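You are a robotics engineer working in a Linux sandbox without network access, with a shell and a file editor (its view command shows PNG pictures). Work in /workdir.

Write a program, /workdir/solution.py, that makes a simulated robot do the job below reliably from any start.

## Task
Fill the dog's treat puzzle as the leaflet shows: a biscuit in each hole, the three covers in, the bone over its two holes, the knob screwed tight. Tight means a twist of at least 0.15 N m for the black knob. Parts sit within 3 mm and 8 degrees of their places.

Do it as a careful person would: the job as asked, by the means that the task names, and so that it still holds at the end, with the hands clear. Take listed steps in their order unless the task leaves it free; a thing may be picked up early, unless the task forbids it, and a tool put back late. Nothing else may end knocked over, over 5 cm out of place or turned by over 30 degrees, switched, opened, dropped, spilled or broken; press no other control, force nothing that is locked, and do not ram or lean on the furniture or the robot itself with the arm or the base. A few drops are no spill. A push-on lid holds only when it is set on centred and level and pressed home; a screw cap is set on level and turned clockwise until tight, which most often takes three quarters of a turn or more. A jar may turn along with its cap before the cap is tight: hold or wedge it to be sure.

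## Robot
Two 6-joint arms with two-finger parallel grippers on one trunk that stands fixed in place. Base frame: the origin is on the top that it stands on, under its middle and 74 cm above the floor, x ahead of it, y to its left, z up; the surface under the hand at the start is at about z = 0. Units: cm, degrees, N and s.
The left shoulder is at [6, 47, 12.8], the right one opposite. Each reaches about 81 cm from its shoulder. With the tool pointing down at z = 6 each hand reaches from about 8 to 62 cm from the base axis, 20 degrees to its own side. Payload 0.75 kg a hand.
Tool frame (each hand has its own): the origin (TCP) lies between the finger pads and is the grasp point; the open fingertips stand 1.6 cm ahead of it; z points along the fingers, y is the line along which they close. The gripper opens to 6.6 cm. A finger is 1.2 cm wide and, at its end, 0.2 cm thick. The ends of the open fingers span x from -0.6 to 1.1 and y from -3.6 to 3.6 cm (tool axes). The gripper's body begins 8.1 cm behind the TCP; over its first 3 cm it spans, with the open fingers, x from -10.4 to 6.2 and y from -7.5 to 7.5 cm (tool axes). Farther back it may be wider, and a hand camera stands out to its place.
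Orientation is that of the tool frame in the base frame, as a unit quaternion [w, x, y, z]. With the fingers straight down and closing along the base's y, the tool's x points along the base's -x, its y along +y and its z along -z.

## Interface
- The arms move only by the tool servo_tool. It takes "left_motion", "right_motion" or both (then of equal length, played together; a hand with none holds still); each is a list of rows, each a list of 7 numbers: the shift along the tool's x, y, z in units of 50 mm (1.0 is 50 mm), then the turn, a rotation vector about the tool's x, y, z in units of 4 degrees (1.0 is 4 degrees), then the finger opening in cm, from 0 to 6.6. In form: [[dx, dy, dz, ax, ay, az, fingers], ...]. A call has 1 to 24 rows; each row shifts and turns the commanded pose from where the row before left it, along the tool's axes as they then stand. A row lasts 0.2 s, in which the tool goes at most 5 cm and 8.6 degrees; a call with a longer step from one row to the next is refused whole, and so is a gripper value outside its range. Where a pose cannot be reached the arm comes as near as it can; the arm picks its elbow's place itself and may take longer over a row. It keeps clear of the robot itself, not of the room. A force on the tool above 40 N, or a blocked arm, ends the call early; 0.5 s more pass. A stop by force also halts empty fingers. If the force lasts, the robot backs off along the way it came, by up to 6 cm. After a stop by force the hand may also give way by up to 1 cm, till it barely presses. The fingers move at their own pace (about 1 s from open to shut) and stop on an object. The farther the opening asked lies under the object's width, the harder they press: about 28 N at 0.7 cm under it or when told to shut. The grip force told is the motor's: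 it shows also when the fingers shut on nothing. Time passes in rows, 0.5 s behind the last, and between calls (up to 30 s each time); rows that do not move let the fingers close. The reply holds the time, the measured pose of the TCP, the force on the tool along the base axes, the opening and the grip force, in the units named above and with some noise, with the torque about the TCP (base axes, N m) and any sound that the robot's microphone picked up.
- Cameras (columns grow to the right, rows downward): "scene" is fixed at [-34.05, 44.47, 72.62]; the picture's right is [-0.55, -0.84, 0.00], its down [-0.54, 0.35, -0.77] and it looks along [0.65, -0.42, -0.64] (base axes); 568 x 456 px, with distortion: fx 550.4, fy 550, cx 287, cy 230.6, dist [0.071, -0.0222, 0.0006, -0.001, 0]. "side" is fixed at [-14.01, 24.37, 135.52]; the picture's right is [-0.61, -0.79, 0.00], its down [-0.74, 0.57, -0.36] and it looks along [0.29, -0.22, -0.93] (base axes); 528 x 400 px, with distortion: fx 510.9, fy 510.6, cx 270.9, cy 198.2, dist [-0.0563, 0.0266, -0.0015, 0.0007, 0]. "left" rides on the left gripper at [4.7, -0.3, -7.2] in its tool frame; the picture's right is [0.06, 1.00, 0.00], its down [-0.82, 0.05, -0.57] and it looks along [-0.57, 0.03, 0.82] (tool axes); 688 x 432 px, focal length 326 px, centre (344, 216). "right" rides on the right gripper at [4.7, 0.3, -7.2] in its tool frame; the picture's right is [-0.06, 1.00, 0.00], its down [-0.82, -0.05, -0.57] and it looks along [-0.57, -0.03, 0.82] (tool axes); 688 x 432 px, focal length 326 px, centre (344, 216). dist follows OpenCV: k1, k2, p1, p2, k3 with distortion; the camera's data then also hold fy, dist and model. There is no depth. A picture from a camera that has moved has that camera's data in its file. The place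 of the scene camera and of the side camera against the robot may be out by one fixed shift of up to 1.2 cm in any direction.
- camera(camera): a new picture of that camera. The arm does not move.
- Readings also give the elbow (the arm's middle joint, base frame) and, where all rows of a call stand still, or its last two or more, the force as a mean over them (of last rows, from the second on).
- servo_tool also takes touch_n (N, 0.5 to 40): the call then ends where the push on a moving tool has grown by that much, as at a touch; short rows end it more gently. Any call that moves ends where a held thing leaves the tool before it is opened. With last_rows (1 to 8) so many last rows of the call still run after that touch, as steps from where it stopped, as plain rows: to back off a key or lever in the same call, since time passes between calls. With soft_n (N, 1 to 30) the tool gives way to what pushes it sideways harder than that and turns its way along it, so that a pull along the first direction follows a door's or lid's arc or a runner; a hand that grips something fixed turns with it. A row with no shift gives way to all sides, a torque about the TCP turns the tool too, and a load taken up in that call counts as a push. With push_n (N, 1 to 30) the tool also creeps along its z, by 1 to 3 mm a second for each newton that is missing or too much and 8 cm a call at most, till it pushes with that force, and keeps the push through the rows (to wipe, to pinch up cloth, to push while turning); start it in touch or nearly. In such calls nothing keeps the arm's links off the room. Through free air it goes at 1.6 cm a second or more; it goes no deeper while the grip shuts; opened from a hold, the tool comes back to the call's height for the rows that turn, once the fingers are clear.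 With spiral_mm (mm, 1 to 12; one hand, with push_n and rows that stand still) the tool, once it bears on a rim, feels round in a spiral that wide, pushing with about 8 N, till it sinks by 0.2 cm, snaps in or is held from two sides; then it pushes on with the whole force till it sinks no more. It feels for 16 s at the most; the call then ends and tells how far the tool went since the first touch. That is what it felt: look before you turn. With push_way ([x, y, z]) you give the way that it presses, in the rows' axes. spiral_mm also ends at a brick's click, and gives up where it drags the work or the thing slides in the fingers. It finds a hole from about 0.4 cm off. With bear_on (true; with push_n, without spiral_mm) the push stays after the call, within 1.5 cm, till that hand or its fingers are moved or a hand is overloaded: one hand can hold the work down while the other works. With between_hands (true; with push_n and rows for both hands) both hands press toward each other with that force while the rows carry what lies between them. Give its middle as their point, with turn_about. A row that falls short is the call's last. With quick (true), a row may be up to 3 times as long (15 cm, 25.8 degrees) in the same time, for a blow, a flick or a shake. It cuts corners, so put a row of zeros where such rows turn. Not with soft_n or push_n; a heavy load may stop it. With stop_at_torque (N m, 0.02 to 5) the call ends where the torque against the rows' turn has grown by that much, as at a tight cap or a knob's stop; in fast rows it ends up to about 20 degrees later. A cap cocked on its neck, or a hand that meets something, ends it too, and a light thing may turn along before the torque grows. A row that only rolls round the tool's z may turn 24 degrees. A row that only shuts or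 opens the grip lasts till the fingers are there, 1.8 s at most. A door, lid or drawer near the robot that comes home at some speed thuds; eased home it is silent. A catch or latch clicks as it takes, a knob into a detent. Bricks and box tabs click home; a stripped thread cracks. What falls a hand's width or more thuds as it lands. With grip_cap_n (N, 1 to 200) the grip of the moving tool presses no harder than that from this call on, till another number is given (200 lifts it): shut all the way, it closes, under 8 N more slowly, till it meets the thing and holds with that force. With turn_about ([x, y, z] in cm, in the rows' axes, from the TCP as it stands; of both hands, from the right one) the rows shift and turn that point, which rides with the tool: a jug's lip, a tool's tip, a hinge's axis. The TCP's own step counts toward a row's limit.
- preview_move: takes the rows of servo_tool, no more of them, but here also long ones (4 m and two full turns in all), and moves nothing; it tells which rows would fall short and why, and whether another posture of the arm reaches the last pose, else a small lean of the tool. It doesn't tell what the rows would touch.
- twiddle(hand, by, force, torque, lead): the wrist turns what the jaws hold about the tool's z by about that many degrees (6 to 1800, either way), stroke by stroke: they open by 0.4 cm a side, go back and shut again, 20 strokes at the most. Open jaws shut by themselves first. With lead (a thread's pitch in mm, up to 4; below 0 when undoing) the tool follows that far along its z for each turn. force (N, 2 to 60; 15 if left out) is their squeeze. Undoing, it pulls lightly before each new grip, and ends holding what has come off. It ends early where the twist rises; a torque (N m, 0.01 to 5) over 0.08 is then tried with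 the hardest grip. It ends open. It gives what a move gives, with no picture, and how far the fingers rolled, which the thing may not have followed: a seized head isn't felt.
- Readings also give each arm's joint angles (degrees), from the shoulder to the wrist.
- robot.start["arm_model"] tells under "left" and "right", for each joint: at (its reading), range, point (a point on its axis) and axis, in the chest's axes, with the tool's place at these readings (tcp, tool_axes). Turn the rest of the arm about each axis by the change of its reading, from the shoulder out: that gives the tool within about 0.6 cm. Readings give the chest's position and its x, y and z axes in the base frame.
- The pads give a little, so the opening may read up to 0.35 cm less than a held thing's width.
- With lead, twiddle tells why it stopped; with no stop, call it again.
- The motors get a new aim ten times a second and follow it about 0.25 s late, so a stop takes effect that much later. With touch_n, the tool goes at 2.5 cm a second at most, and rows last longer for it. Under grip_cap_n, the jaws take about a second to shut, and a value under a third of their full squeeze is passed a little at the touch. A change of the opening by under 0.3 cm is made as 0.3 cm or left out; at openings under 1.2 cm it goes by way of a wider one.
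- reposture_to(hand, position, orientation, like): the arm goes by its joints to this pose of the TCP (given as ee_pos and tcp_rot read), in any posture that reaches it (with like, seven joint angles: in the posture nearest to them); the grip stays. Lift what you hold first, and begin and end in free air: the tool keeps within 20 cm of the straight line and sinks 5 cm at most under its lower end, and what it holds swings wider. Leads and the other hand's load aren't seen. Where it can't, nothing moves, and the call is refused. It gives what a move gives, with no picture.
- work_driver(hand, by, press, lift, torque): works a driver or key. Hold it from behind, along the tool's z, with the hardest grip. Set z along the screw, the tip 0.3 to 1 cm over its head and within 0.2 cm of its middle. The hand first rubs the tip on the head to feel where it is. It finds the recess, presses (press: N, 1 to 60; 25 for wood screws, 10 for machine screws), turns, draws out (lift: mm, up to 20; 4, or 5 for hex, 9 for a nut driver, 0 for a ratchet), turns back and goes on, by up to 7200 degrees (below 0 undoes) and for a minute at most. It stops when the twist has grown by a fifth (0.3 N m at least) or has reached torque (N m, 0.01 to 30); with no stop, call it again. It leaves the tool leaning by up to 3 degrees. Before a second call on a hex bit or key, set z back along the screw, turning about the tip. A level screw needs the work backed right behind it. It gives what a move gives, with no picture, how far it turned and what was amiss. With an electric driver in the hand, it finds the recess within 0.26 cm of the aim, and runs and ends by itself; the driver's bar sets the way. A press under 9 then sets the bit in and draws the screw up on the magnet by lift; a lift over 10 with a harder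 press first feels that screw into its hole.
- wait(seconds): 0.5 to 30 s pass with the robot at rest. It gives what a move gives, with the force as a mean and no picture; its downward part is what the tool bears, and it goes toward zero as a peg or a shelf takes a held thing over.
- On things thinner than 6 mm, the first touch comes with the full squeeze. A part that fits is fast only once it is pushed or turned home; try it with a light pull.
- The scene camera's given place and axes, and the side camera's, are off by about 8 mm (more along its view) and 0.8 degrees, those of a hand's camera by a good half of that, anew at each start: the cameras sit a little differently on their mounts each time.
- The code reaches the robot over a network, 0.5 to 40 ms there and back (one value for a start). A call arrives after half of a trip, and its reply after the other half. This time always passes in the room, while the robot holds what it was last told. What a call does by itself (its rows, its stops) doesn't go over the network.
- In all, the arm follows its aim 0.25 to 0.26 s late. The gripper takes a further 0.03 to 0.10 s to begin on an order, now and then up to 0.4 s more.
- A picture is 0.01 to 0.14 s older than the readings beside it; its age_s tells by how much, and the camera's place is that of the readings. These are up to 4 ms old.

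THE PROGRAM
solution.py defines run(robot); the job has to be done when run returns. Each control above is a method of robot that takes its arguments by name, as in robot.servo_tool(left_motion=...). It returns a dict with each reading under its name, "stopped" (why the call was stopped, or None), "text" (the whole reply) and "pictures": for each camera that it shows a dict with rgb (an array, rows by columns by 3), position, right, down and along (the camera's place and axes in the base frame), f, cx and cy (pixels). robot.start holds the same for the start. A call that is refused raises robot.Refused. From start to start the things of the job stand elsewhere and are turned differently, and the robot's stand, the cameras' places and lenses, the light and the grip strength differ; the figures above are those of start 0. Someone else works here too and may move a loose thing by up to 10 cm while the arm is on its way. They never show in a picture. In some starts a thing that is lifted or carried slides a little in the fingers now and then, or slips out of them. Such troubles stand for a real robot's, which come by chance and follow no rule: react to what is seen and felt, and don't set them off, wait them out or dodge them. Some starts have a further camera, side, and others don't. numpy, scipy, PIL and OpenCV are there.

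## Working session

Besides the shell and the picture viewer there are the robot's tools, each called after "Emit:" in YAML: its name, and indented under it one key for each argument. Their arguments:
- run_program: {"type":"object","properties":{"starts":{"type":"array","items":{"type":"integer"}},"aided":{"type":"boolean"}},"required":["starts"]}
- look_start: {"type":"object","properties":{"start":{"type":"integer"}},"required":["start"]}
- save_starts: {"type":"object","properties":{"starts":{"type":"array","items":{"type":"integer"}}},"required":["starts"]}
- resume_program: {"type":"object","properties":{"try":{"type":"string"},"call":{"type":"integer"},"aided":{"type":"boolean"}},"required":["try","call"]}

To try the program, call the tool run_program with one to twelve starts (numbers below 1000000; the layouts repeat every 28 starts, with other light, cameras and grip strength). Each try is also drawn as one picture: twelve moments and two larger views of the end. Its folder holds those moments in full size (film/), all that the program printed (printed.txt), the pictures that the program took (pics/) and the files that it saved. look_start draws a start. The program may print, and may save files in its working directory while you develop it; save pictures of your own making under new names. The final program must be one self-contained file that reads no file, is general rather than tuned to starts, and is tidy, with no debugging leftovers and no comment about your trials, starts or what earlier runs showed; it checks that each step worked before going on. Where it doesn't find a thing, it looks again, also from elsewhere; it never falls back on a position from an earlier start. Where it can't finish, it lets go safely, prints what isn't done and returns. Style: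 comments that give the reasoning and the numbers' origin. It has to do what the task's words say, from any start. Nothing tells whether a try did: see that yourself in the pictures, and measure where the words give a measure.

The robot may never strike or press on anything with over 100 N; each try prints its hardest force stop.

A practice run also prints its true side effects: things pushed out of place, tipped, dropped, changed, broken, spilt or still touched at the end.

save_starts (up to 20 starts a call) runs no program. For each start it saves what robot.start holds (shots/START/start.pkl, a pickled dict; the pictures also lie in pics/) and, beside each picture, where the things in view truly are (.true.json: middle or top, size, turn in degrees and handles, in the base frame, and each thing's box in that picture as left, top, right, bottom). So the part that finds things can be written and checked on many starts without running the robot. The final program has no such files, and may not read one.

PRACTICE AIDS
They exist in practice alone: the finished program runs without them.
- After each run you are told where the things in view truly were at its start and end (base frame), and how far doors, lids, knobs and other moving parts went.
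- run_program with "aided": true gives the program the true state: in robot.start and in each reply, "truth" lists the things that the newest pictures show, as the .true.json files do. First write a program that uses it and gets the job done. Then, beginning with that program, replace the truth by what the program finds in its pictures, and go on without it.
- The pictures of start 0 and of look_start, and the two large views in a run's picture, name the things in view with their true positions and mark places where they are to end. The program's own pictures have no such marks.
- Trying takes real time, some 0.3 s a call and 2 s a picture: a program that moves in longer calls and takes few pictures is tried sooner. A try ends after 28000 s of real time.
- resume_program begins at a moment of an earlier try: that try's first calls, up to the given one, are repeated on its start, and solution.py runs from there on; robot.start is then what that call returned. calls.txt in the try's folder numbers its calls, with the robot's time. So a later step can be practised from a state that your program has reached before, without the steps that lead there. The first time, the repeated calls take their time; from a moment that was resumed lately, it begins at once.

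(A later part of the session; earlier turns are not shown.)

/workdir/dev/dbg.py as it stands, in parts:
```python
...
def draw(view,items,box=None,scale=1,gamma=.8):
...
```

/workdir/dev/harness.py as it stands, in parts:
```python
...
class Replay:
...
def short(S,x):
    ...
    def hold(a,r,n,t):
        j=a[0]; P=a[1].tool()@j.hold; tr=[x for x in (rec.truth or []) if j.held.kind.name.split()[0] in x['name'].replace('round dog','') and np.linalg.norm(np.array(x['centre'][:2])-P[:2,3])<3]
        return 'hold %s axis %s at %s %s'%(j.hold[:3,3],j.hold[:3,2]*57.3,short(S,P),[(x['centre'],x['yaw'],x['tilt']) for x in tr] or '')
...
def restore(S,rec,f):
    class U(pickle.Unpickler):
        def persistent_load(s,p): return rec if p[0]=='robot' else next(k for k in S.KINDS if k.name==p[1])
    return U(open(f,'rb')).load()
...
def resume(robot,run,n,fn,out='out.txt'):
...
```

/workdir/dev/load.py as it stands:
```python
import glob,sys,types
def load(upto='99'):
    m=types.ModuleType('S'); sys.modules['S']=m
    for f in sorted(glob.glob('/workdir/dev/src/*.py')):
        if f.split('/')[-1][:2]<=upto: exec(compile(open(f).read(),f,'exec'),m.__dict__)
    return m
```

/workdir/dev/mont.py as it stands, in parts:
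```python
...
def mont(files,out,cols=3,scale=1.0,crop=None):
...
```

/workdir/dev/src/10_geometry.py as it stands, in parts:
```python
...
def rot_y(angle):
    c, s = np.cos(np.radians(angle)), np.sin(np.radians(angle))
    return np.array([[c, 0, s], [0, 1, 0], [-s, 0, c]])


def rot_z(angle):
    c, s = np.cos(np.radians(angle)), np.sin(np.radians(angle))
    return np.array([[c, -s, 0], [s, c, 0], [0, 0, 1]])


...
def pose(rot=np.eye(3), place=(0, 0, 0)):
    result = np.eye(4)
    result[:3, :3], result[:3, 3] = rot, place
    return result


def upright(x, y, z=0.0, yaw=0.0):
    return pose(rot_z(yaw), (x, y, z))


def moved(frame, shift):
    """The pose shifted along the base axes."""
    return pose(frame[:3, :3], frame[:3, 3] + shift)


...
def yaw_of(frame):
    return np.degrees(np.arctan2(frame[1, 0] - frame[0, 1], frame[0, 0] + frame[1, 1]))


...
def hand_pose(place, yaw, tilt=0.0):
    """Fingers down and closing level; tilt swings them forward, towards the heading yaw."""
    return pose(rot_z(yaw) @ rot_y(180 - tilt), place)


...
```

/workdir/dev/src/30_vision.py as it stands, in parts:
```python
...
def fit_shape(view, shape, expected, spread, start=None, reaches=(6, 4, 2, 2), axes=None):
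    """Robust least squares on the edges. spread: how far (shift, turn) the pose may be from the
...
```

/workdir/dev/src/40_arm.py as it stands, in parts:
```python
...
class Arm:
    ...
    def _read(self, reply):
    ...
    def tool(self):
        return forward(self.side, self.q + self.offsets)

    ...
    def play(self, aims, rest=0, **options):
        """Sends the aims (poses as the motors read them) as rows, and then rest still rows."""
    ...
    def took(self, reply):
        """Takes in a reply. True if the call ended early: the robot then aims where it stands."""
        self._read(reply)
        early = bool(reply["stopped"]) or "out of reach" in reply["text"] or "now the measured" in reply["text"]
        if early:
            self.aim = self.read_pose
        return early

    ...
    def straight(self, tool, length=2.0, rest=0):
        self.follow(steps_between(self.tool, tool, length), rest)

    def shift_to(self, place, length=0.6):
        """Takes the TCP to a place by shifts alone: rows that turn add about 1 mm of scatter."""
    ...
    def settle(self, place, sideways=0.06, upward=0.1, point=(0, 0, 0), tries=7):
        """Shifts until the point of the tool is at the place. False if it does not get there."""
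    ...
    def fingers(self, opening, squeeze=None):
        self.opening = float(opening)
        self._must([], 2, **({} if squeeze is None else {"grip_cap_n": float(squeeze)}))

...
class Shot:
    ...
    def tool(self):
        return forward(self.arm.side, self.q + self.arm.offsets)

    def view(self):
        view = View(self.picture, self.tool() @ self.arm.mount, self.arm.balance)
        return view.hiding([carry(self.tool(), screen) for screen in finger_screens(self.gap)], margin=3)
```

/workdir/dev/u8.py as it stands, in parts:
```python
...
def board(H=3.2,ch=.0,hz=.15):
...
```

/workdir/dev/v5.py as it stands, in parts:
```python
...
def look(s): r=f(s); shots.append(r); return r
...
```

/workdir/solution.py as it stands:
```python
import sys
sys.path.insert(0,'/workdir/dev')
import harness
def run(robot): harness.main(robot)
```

View /workdir/view/m1.png

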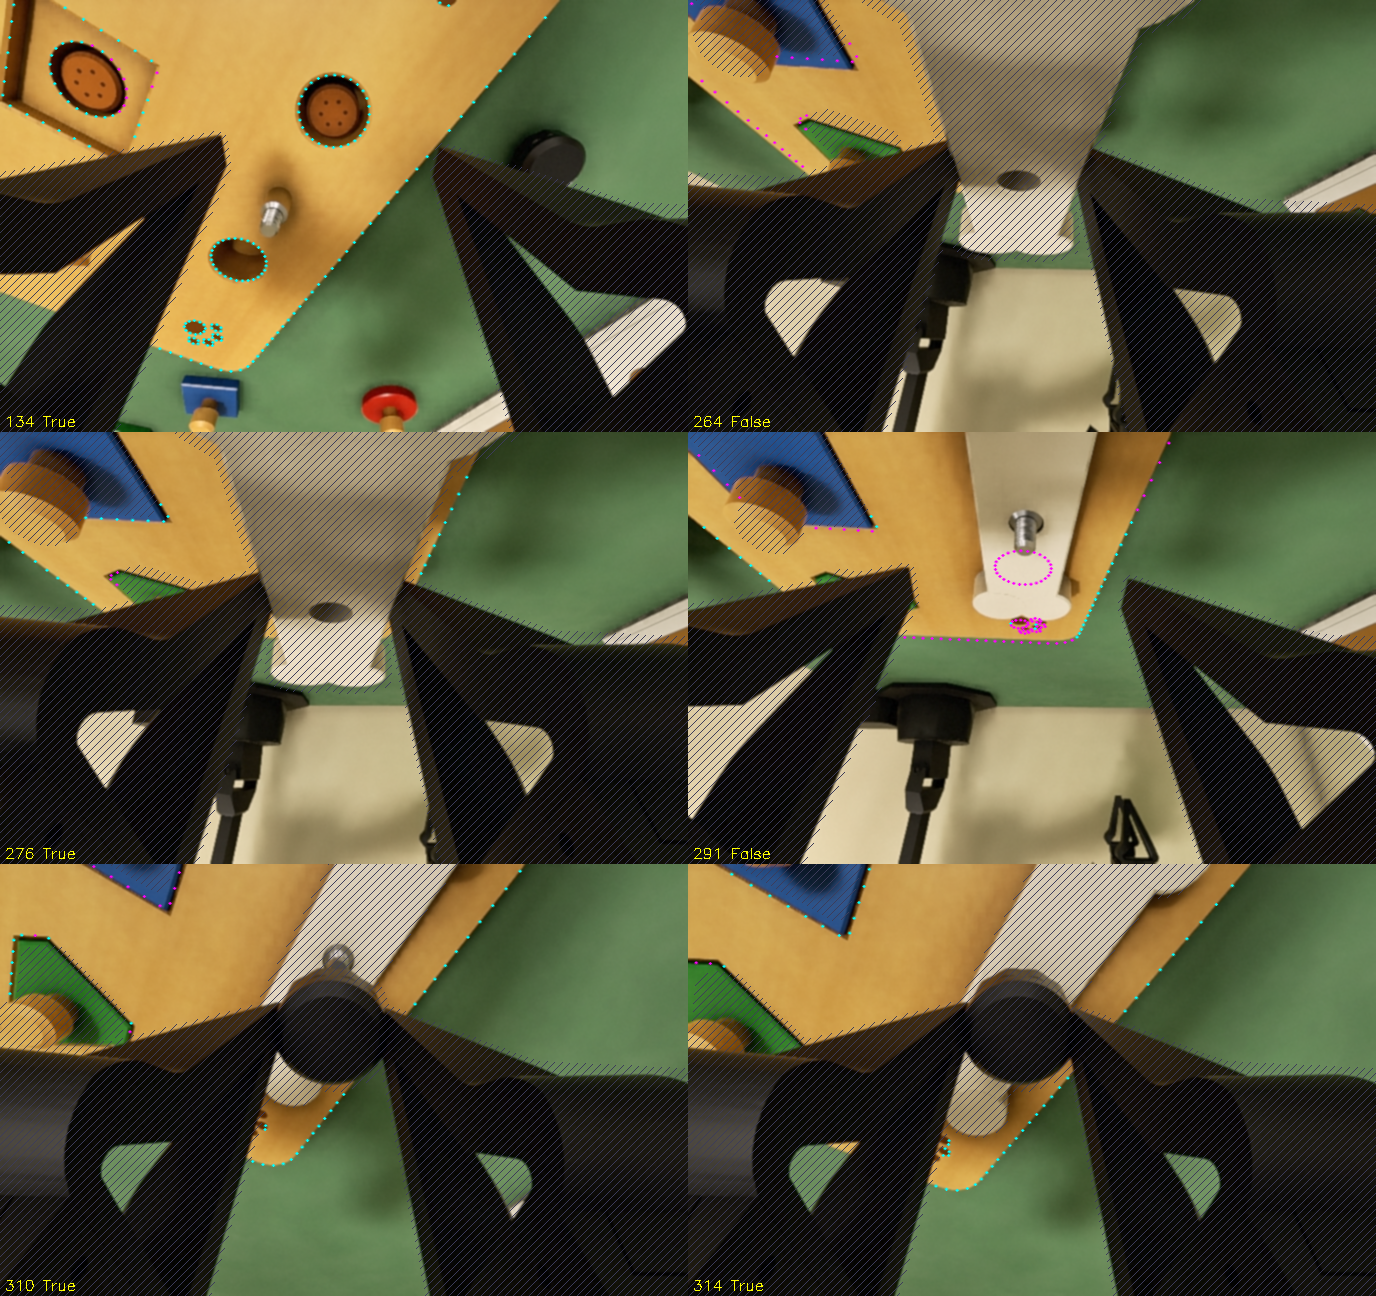

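```bash
cd /workdir/dev; cat > v8.py <<'E'
import harness,sys,pickle,numpy as np,cv2
from load import load
S=load(); import dbg; from mont import mont
d='/workdir/runs/012_start1'; rb=harness.Replay(d); last=None
for i,(n,k,o) in enumerate(rb.log):
    for t in o.get('truth',[]):
        if 'board' in t['name'] and (t['centre'],t['yaw'])!=last: last=(t['centre'],t['yaw']); print(i+1,last)
job=harness.restore(S,rb,d+'/ck/292.pkl')
def shot(n):
    rb.i=n-1; a=job.arms[0 if rb.log[n-1][1]['camera']=='left' else 1]; a._read(rb.log[n-2][2]); return a.look()
ims=[]
for n,P in ((252,S.upright(57.1,33,0.1,-10.9)),(254,S.upright(57.19,32.89,0.2,-10.9)),(291,job.scene.board@S.upright(0,5)),(310,job.scene.board@S.upright(0,5))):
    v=shot(n).view(); f=S.fit_shape(v,S.BONE.shape,P,[1,1,.5,2,2,5]); print(harness.short(S,f))
    ims.append((dbg.draw(v,[(S.BONE.shape,f.pose)],box=150,scale=2.2,gamma=1.3),str(n)))
mont(ims,'/workdir/view/m1.png',2)
E
OMP_NUM_THREADS=1 python v8.py
```

```text
1 ([20.2, 2.6, 3.2], -96.0)
284 ([20.1, 2.8, 3.2], -95.0)
fit[57.18 32.89 0.37|-10.8 0.5] s0.91 n104
fit[57.47 32.87 0.27|-10.9 0.3] s0.75 n80
fit[24.64 2.08 3.76|-95.6 0.1] s0.79 n78
fit[24.57 1.70 3.71|-95.7 1.0] s0.53 n52
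```

View /workdir/view/m1.png

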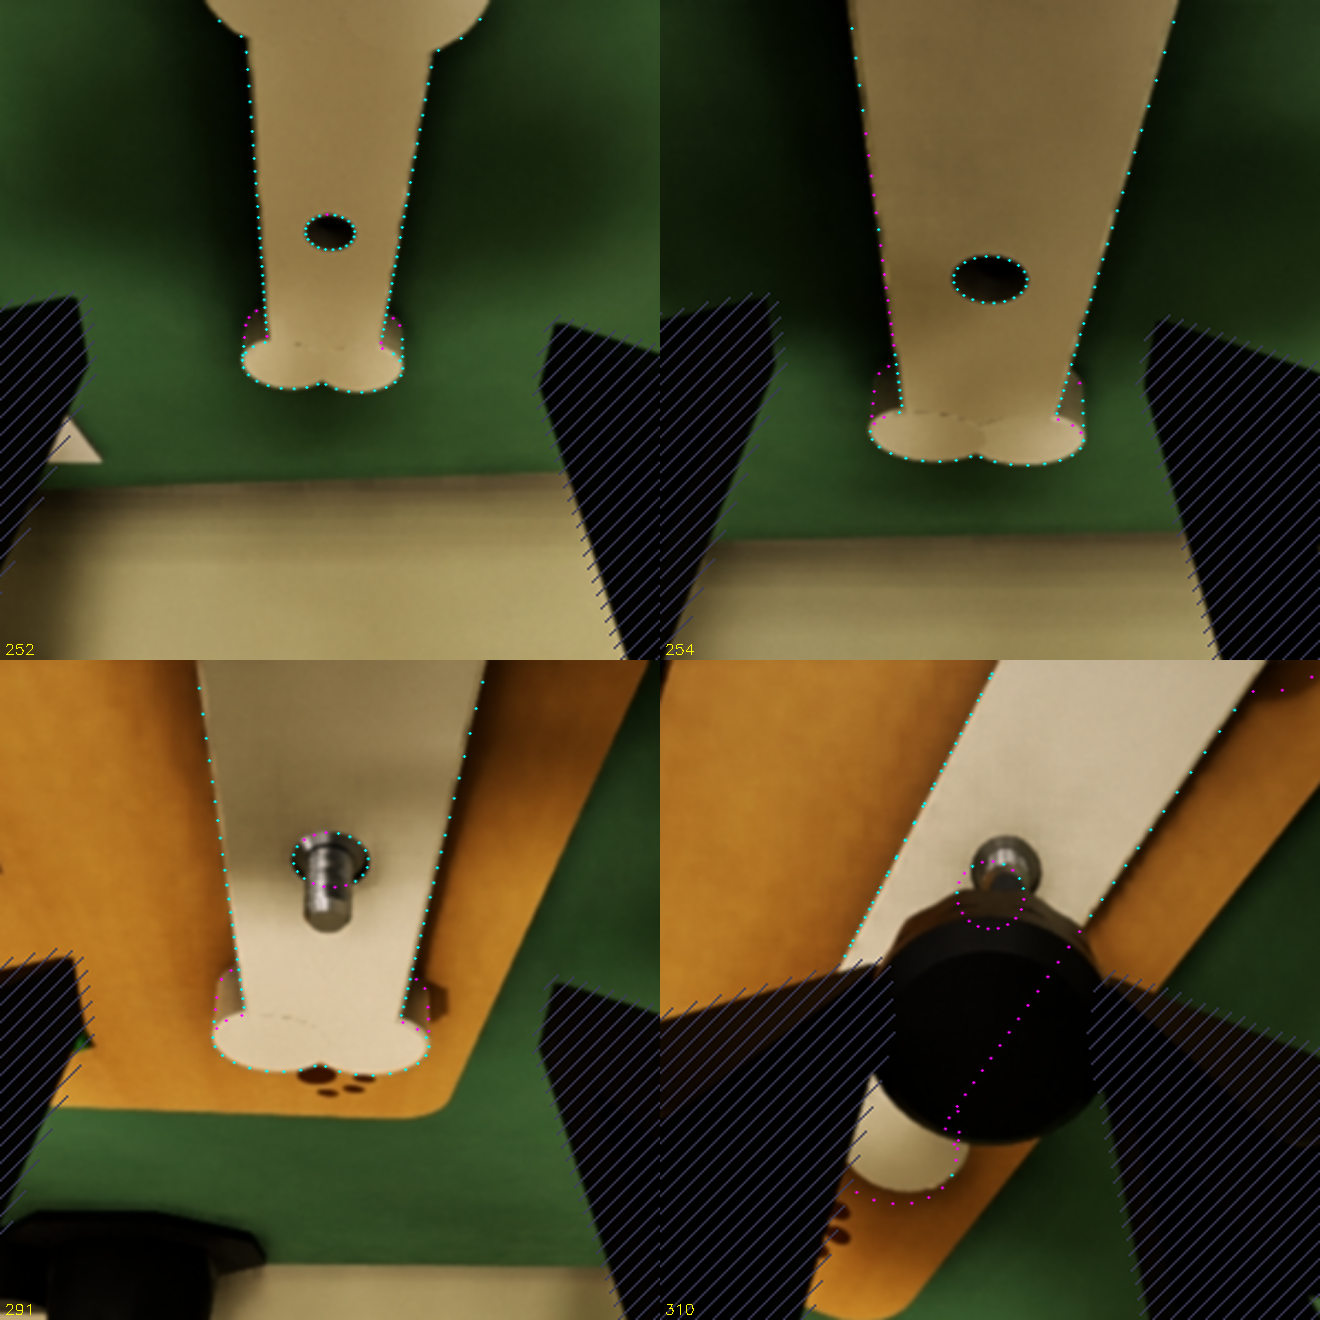

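```bash
cd /workdir; cat > dev/exp.py <<'E'
import harness,numpy as np
def fn(S,rec,job):
    arm=job.holder
    def tell(tag,r=None):
        T={t['name']:t for t in rec.truth}; k=T.get('black knob'); b=T.get('treat puzzle board'); o=T.get('wooden bone')
        r=rec.log[-1][2]
        print(tag,'#%d t%.0f'%(rec.n,rec.t),'tool',harness.short(S,arm.tool@job.hold),'knob',k['centre'],k['yaw'],k['tilt'],'board',b['centre'][:2],b['yaw'],'bone',o['yaw'],'F',r[arm.side+'_force'],'M',r[arm.side+'_wrist_torque'],'gap',arm.gap,flush=True)
    arm.play([],3); print([t for t in rec.truth if 'knob' in t['name'] or 'board' in t['name']]); tell('start')
    p=(arm.tool@job.hold)[:3,3]
    arm.settle(p+(0,.25,0.05),.04,.08,job.hold[:3,3]); tell('centred')
    for k in range(4):
        arm.shift_to(arm.tool[:3,3]-(0,0,.2)); tell('down')
    arm.play([],6,push_n=6.); arm.aim=arm.read_pose; tell('push')
    for k in range(3):
        r=rec.servo_tool(**{arm.side+'_motion':[[0,0,0,0,0,2.,0.]]*4},push_n=6.); arm.took(r); tell('turn')
    for k in range(4):
        r=rec.twiddle(hand=arm.side,by=180,force=20,torque=.25,lead=1.25); arm.took(r); tell('twiddle')
    arm.look()
def run(robot): harness.resume(robot,'012_start1',317,fn)
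E
cp solution.py dev/loader.py; cat > dev/loader_exp.py <<'E'
import sys
sys.path.insert(0,'/workdir/dev')
from exp import run
E
cp dev/loader_exp.py solution.py
```

```text
(no output)
```

Emit:
resume_program:
  try: "012_start1"
  call: 317
  aided: true

```text
start 1: the program ran to its end; ended at 514 s after 18 calls; force stops 0; side effects: tp knob is still touched; picture: runs/013_start1/film.png
truly, at the start (base frame, cm): treat puzzle board middle [20.2, 2.6, 3.2], turned -96.0 degrees; round dog biscuit middle [29.5, 30.2, 0.8], turned 17.0 degrees; round dog biscuit middle [28.6, 39.9, 0.8], turned 0.0 degrees; round dog biscuit middle [18.4, 42.2, 0.8], turned 154.0 degrees; round dog biscuit middle [16.8, 28.7, 0.8], turned 98.0 degrees; round dog biscuit middle [32.6, 45.5, 0.8], turned -79.0 degrees; round cover middle [42.8, -15.6, 1.7], turned -157.0 degrees; square cover middle [27.7, -22.0, 1.7], turned 19.0 degrees; triangle cover middle [21.7, -34.0, 1.7], turned -177.0 degrees; wooden bone middle [57.6, 33.1, 0.8], turned 169.0 degrees; black knob middle [37.0, 9.3, 1.1], turned 130.0 degrees; leaflet middle [61.3, -0.2, 13.3], turned -96.0 degrees
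truly, at the end (base frame, cm): treat puzzle board middle [20.1, 2.7, 3.2], turned -96.0 degrees; round dog biscuit middle [14.4, -6.2, 1.8], turned -28.0 degrees; round dog biscuit middle [16.9, 12.1, 1.8], turned -57.0 degrees; round dog biscuit middle [24.7, -2.7, 1.8], turned 104.0 degrees; round dog biscuit middle [25.7, 6.8, 1.8], turned 92.0 degrees; round dog biscuit middle [15.9, 3.0, 1.8], turned -156.0 degrees; round cover middle [16.9, 12.4, 4.4], turned -105.0 degrees; square cover middle [16.0, 3.1, 4.4], turned 84.0 degrees; triangle cover middle [15.0, -6.0, 4.4], turned -96.0 degrees; wooden bone middle [25.1, 2.2, 4.3], turned 84.0 degrees; black knob middle [25.1, 2.2, 6.8], turned -52.0 degrees; leaflet middle [61.3, -0.2, 13.3], turned -96.0 degrees
```

```bash
cd /workdir; cut -c1-700 runs/013_start1/out.txt
```

```text
[{'name': 'treat puzzle board', 'centre': [20.1, 2.8, 3.2], 'size': [29.0, 19.0, 6.4], 'yaw': -95.0, 'tilt': 0, 'foot_top_z': [0.0, 6.4]}, {'name': 'black knob', 'centre': [25.1, 2.1, 7.5], 'size': [3.2, 3.2, 2.1], 'yaw': 100.0, 'tilt': 1, 'foot_top_z': [6.4, 8.6]}]
start #318 t401 tool [24.61 2.12 6.46|-35.5 1.3] knob [25.1, 2.1, 7.5] 100.0 1 board [20.1, 2.8] -95.0 bone 85.0 F [0.8, -4.1, 2.4] M [0.13, 0.01, 0.1] gap 3.06
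#322   settle [24.61  2.37  6.51] 0.04 0.08 [ 0.37 -0.01  2.34] -> True 4 calls
centred #322 t404 tool [24.61 2.41 6.51|-35.5 0.5] knob [25.1, 2.4, 7.5] 100.0 1 board [20.1, 2.8] -95.0 bone 85.0 F [-3.8, 9.9, -1.2] M [0.03, -0.04, -0.06] gap 3.06
down #323 t404 tool [24.66 2.30 6.39|-35.5 0.9] knob [25.1, 2.3, 7.5] 100.0 1 board [20.1, 2.8] -95.0 bone 85.0 F [3.9, -6.7, 1.8] M [0.09, -0.01, -0.06] gap 3.06
down #324 t405 tool [24.65 2.30 6.27|-35.5 1.0] knob [25.1, 2.3, 7.3] 100.0 1 board [20.1, 2.8] -95.0 bone 85.0 F [2.2, -5.9, 2.8] M [0.13, 0.03, -0.08] gap 3.06
down #325 t406 tool [24.65 2.30 6.26|-35.5 1.1] knob [25.1, 2.3, 7.3] 100.0 1 board [20.1, 2.8] -95.0 bone 85.0 F [2.7, -5.8, 8.1] M [0.33, 0.08, -0.08] gap 3.06
down #326 t407 tool [24.67 2.29 6.01|-35.5 1.4] knob [25.1, 2.3, 7.1] 100.0 1 board [20.1, 2.8] -95.0 bone 85.0 F [2.1, -1.8, 2.5] M [-0.03, -0.04, -0.05] gap 3.08
push #327 t408 tool [24.66 2.30 5.85|-35.5 1.4] knob [25.1, 2.3, 6.9] 100.0 0 board [20.1, 2.8] -96.0 bone 85.0 F [0.4, -0.5, 7.6] M [0.17, 0.03, -0.05] gap 3.06
turn #328 t410 tool [24.65 2.29 5.82|-66.8 1.5] knob [25.1, 2.3, 6.9] 69.0 0 board [20.1, 2.8] -96.0 bone 85.0 F [0.8, -2.1, 12.2] M [0.24, 0.04, 0.14] gap 3.06
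turn #329 t411 tool [24.62 2.31 5.82|-99.2 1.2] knob [25.1, 2.3, 6.9] 36.0 0 board [20.1, 2.8] -96.0 bone 85.0 F [-4.2, 6.7, 7.5] M [-0.16, -0.14, 0.14] gap 3.06
turn #330 t413 tool [24.57 2.36 5.78|-131.0 1.2] knob [25.1, 2.3, 6.9] 4.0 0 board [20.1, 2.8] -96.0 bone 85.0 F [-3.7, 7.8, 9.1] M [-0.13, 0.0, 0.16] gap 3.06
   ! call 331 twiddle the arm has no room for the strokes ['fingers rolled: 53.0', 'strokes: 4', 'stopped: the arm has no room for the strokes']
twiddle #331 t440 tool [24.74 2.27 5.74|149.2 1.7] knob [25.1, 2.2, 6.9] -47.0 0 board [20.1, 2.7] -96.0 bone 84.0 F [1.7, -2.5, 1.4] M [0.04, 0.15, 0.06] gap 3.08
   ! call 332 twiddle the arm has no room for the strokes ['fingers rolled: 3.0', 'strokes: 3', 'stopped: the arm has no room for the strokes']
twiddle #332 t466 tool [24.58 2.48 5.61|167.3 1.9] knob [25.1, 2.2, 6.8] -52.0 0 board [20.1, 2.7] -96.0 bone 84.0 F [-0.5, -2.3, -0.8] M [-0.13, 0.14, 0.16] gap 3.08
   ! call 333 twiddle the arm has no room for the strokes ['fingers rolled: 3.0', 'strokes: 3', 'stopped: the arm has no room for the strokes']
twiddle #333 t490 tool [24.68 2.51 5.59|148.2 2.9] knob [25.1, 2.2, 6.8] -53.0 0 board [20.1, 2.7] -96.0 bone 84.0 F [0.1, -1.1, -0.1] M [0.07, 0.11, 0.05] gap 3.08
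   ! call 334 twiddle the arm has no room for the strokes ['fingers rolled: 3.0', 'strokes: 3', 'stopped: the arm has no room for the strokes']
twiddle #334 t514 tool [24.73 2.45 5.54|147.3 3.6] knob [25.1, 2.2, 6.8] -52.0 0 board [20.1, 2.7] -96.0 bone 84.0 F [-0.4, 2.3, 0.4] M [-0.26, 0.21, 0.02] gap 3.08
calls 335 pics 1 wall 248 cpu 1
```

```bash
cd /workdir; cat > dev/exp.py <<'E'
import harness,numpy as np
def fn(S,rec,job):
    arm=job.holder; hold=job.hold.copy()
    def tell(tag,r=None):
        T={t['name']:t for t in rec.truth}; k=T.get('black knob'); b=T.get('treat puzzle board'); o=T.get('wooden bone')
        r=rec.log[-1][2]
        print(tag,'#%d t%.0f'%(rec.n,rec.t),'tcp',arm.tool[:3,3],'q5 %.0f'%arm.q[5],'knob',k['centre'],k['foot_top_z'],k['yaw'],'board',b['centre'][:2],b['yaw'],'bone',o['yaw'],'F',r[arm.side+'_force'],'Mz',r[arm.side+'_wrist_torque'][2],'gap',arm.gap,flush=True)
    def roll(a,step=24,**o):
        n=int(np.ceil(abs(a)/step)); r=rec.servo_tool(**{arm.side+'_motion':[[0,0,0,0,0,a/n/4,arm.opening]]*n},**o)
        arm.aim=arm.aim@S.pose(S.rot_z(a)); arm.took(r); return r
    p=(arm.tool@job.hold)[:3,3]
    arm.settle(p+(0,.2,0.0),.06,.15,job.hold[:3,3]); tell('centred')
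    for h in (6.2,5.9,5.7):
        arm.settle(np.r_[p[:2]+(0,.2),h],.1,.1,hold[:3,3],2); tell('down')
    roll(90,10); tell('turn')
    c=(arm.tool@hold)[:3,3]; z=c[2]+2.3
    for k in range(9):
        arm.fingers(4.6)
        if k==0:
            arm.straight(S.hand_pose(np.r_[c[:2],z],S.yaw_of(arm.tool@S.pose(S.rot_y(180)))))
        roll(-160-arm.q[5]); arm.settle(np.r_[c[:2],z],.06,.1,(0,0,0),4)
        arm.fingers(0,28); tell('grip')
        r=roll(320,20,stop_at_torque=.2,push_n=3.); tell('stroke')
        z=arm.tool[2,3]; arm.aim=S.moved(arm.aim,(0,0,-.1))
        if r['stopped']: break
    for k in range(8):
        if arm.q[5]>160: break
        roll(3); tell('more')
    arm.fingers(4.6); arm.shift_to(arm.tool[:3,3]+(0,0,5)); arm.look(); tell('end')
def run(robot): harness.resume(robot,'012_start1',317,fn)
E
```

```text
(no output)
```

Emit:
resume_program:
  try: "012_start1"
  call: 317
  aided: true

```text
start 1: the program ran to its end; ended at 495 s after 63 calls; force stops 0; side effects: none; picture: runs/014_start1/film.png
truly, at the start (base frame, cm): treat puzzle board middle [20.2, 2.6, 3.2], turned -96.0 degrees; round dog biscuit middle [29.5, 30.2, 0.8], turned 17.0 degrees; round dog biscuit middle [28.6, 39.9, 0.8], turned 0.0 degrees; round dog biscuit middle [18.4, 42.2, 0.8], turned 154.0 degrees; round dog biscuit middle [16.8, 28.7, 0.8], turned 98.0 degrees; round dog biscuit middle [32.6, 45.5, 0.8], turned -79.0 degrees; round cover middle [42.8, -15.6, 1.7], turned -157.0 degrees; square cover middle [27.7, -22.0, 1.7], turned 19.0 degrees; triangle cover middle [21.7, -34.0, 1.7], turned -177.0 degrees; wooden bone middle [57.6, 33.1, 0.8], turned 169.0 degrees; black knob middle [37.0, 9.3, 1.1], turned 130.0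 degrees; leaflet middle [61.3, -0.2, 13.3], turned -96.0 degrees
truly, at the end (base frame, cm): treat puzzle board middle [20.7, 3.1, 3.2], turned -105.0 degrees; round dog biscuit middle [24.3, -2.9, 1.8], turned 95.0 degrees; round dog biscuit middle [26.8, 6.3, 1.8], turned 82.0 degrees; round cover middle [18.9, 13.1, 4.4], turned -114.0 degrees; square cover middle [16.6, 4.3, 4.4], turned 75.0 degrees; triangle cover middle [14.2, -4.7, 4.4], turned -105.0 degrees; wooden bone middle [25.6, 1.9, 4.3], turned 25.0 degrees; black knob middle [25.5, 1.9, 6.3], turned -154.0 degrees; leaflet middle [61.3, -0.2, 13.3], turned -96.0 degrees
```

```bash
cd /workdir; cut -c1-400 runs/014_start1/out.txt | grep -v 'fingers\|settle'
```

```text
centred #318 t400 tcp [24.77  1.94  8.82] q5 1 knob [25.1, 2.2, 7.5] [6.4, 8.6] 100.0 board [20.1, 2.8] -95.0 bone 85.0 F [2.8, -6.4, 1.6] Mz 0.05 gap 3.06
down #319 t401 tcp [24.79  1.97  8.6 ] q5 1 knob [25.1, 2.2, 7.3] [6.2, 8.4] 100.0 board [20.1, 2.8] -95.0 bone 85.0 F [2.2, -5.7, 2.5] Mz 0.1 gap 3.06
down #321 t403 tcp [24.8   2.01  8.18] q5 1 knob [25.1, 2.3, 6.9] [5.8, 8.0] 100.0 board [20.1, 2.8] -95.0 bone 85.0 F [3.0, -3.7, 9.5] Mz -0.06 gap 3.06
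down #323 t404 tcp [24.81  2.01  8.17] q5 1 knob [25.1, 2.3, 6.9] [5.8, 8.0] 100.0 board [20.1, 2.8] -95.0 bone 85.0 F [-3.4, 11.5, 3.8] Mz -0.14 gap 3.06
turn #324 t406 tcp [24.3   2.18  8.11] q5 90 knob [25.1, 2.3, 6.9] [5.8, 7.9] 11.0 board [20.1, 2.8] -96.0 bone 85.0 F [-3.3, 6.7, 12.4] Mz 0.16 gap 3.06
grip #331 t415 tcp [24.63  2.43  8.02] q5 -160 knob [25.1, 2.3, 6.9] [5.8, 7.9] 11.0 board [20.1, 2.8] -96.0 bone 85.0 F [3.9, -7.2, -1.0] Mz 0.0 gap 3.08
stroke #332 t419 tcp [24.59  2.44  7.86] q5 159 knob [25.1, 2.3, 6.8] [5.7, 7.8] 54.0 board [20.1, 2.8] -96.0 bone 85.0 F [-2.9, 4.8, 3.5] Mz 0.12 gap 3.06
grip #338 t428 tcp [24.67  2.38  7.88] q5 -159 knob [25.1, 2.3, 6.8] [5.7, 7.8] 53.0 board [20.1, 2.8] -96.0 bone 85.0 F [-3.0, 7.1, 1.8] Mz -0.06 gap 3.02
stroke #339 t431 tcp [24.64  2.39  7.71] q5 161 knob [25.1, 2.3, 6.6] [5.6, 7.7] 91.0 board [20.1, 2.8] -96.0 bone 85.0 F [-4.6, 8.3, 5.4] Mz 0.11 gap 3.01
grip #344 t440 tcp [24.62  2.36  7.64] q5 -161 knob [25.1, 2.3, 6.6] [5.6, 7.7] 92.0 board [20.1, 2.8] -96.0 bone 85.0 F [0.7, 1.0, 0.1] Mz -0.1 gap 3.1
stroke #345 t445 tcp [24.64  2.38  7.49] q5 159 knob [25.1, 2.3, 6.5] [5.5, 7.6] 132.0 board [20.1, 2.8] -96.0 bone 85.0 F [-2.8, 8.2, 1.8] Mz 0.08 gap 3.1
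grip #352 t454 tcp [24.66  2.06  7.4 ] q5 -159 knob [25.1, 2.3, 6.5] [5.5, 7.6] 132.0 board [20.1, 2.8] -96.0 bone 85.0 F [-4.3, 6.2, 1.8] Mz 0.11 gap 3.02
stroke #353 t458 tcp [24.96  2.04  7.26] q5 160 knob [25.2, 2.2, 6.4] [5.4, 7.5] 175.0 board [20.2, 2.7] -96.0 bone 84.0 F [-4.1, 6.0, 4.8] Mz 0.07 gap 3.01
grip #360 t468 tcp [24.79  1.87  7.3 ] q5 -160 knob [25.2, 2.2, 6.4] [5.4, 7.5] 174.0 board [20.2, 2.7] -96.0 bone -107.0 F [-0.6, 1.5, 2.8] Mz 0.03 gap 3.01
stroke #361 t473 tcp [25.16  1.67  7.13] q5 159 knob [25.4, 1.8, 6.3] [5.3, 7.4] -145.0 board [20.4, 2.4] -96.0 bone -108.0 F [-2.7, 5.9, 4.6] Mz 0.08 gap 3.01
grip #368 t483 tcp [24.9   1.88  5.99] q5 -159 knob [25.4, 1.8, 6.3] [5.3, 7.4] -145.0 board [20.4, 2.4] -97.0 bone 95.0 F [3.5, -9.8, 1.2] Mz -0.05 gap 3.55
   ! call 369 servo_tool stopped in row 5 (left hand): the torque grew by the amount asked; the commanded pose is now the measured one ['stopped in row 5 (left hand): the torque grew by the amount asked; the commanded pose is now the measured one']
stroke #369 t485 tcp [25.1   1.86  5.85] q5 -91 knob [25.4, 1.8, 6.3] [5.3, 7.4] -145.0 board [20.4, 2.4] -97.0 bone 33.0 F [-2.8, 4.2, 0.0] Mz 0.08 gap 3.71
more #370 t486 tcp [25.07  1.84  5.86] q5 -90 knob [25.4, 1.8, 6.3] [5.3, 7.4] -145.0 board [20.4, 2.4] -97.0 bone 33.0 F [-0.4, -0.9, 0.1] Mz 0.78 gap 3.67
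more #371 t487 tcp [25.07  1.83  5.86] q5 -87 knob [25.4, 1.8, 6.3] [5.3, 7.4] -145.0 board [20.4, 2.4] -97.0 bone 33.0 F [-1.4, 0.1, 0.0] Mz 1.0 gap 3.74
more #372 t488 tcp [25.03  1.77  5.85] q5 -85 knob [25.4, 1.8, 6.3] [5.3, 7.4] -145.0 board [20.4, 2.4] -97.0 bone 33.0 F [-0.8, -2.4, 1.4] Mz 1.21 gap 3.83
more #373 t488 tcp [24.98  1.72  5.87] q5 -82 knob [25.4, 1.8, 6.3] [5.3, 7.4] -145.0 board [20.4, 2.4] -97.0 bone 33.0 F [-2.9, -2.2, 1.0] Mz 1.35 gap 3.94
more #374 t489 tcp [24.94  1.76  5.88] q5 -79 knob [25.4, 1.8, 6.3] [5.3, 7.4] -148.0 board [20.4, 2.6] -99.0 bone 30.0 F [-3.3, 3.2, 1.1] Mz 1.29 gap 3.98
more #375 t490 tcp [24.89  1.7   5.88] q5 -76 knob [25.4, 1.8, 6.3] [5.3, 7.4] -148.0 board [20.4, 2.6] -99.0 bone 30.0 F [-1.3, -2.3, 1.4] Mz 1.53 gap 4.09
more #376 t491 tcp [25.03  1.7   5.89] q5 -73 knob [25.6, 1.8, 6.3] [5.3, 7.4] -150.0 board [20.7, 2.8] -102.0 bone 27.0 F [-1.5, -3.5, 0.2] Mz 1.56 gap 4.1
more #377 t492 tcp [24.99  1.74  5.9 ] q5 -70 knob [25.5, 1.9, 6.3] [5.3, 7.4] -153.0 board [20.7, 3.1] -105.0 bone 24.0 F [-4.4, 3.2, 0.1] Mz 1.46 gap 4.1
Traceback (most recent call last):
  File "/workdir/dev/harness.py", line 99, in resume
    try: fn(S,rec,job)
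         ~~^^^^^^^^^^^
  File "/workdir/dev/exp.py", line 29, in fn
  File "/workdir/dev/exp.py", line 7, in tell
    print(tag,'#%d t%.0f'%(rec.n,rec.t),'tcp',arm.tool[:3,3],'q5 %.0f'%arm.q[5],'knob',k['centre'],k['foot_top_z'],k['yaw'],'board',b['centre'][:2],b['yaw'],'bone',o['yaw'],'F',r[arm.side+'_force'],'Mz',r[arm.side+'_wrist_torque'][2],'gap',arm.gap,flush=True)
                                                                                                                                                                                 ~^^^^^^^^^^^^^^^^^^^
KeyError: 'left_force'
calls 380 pics 1 wall 222 cpu 1
```

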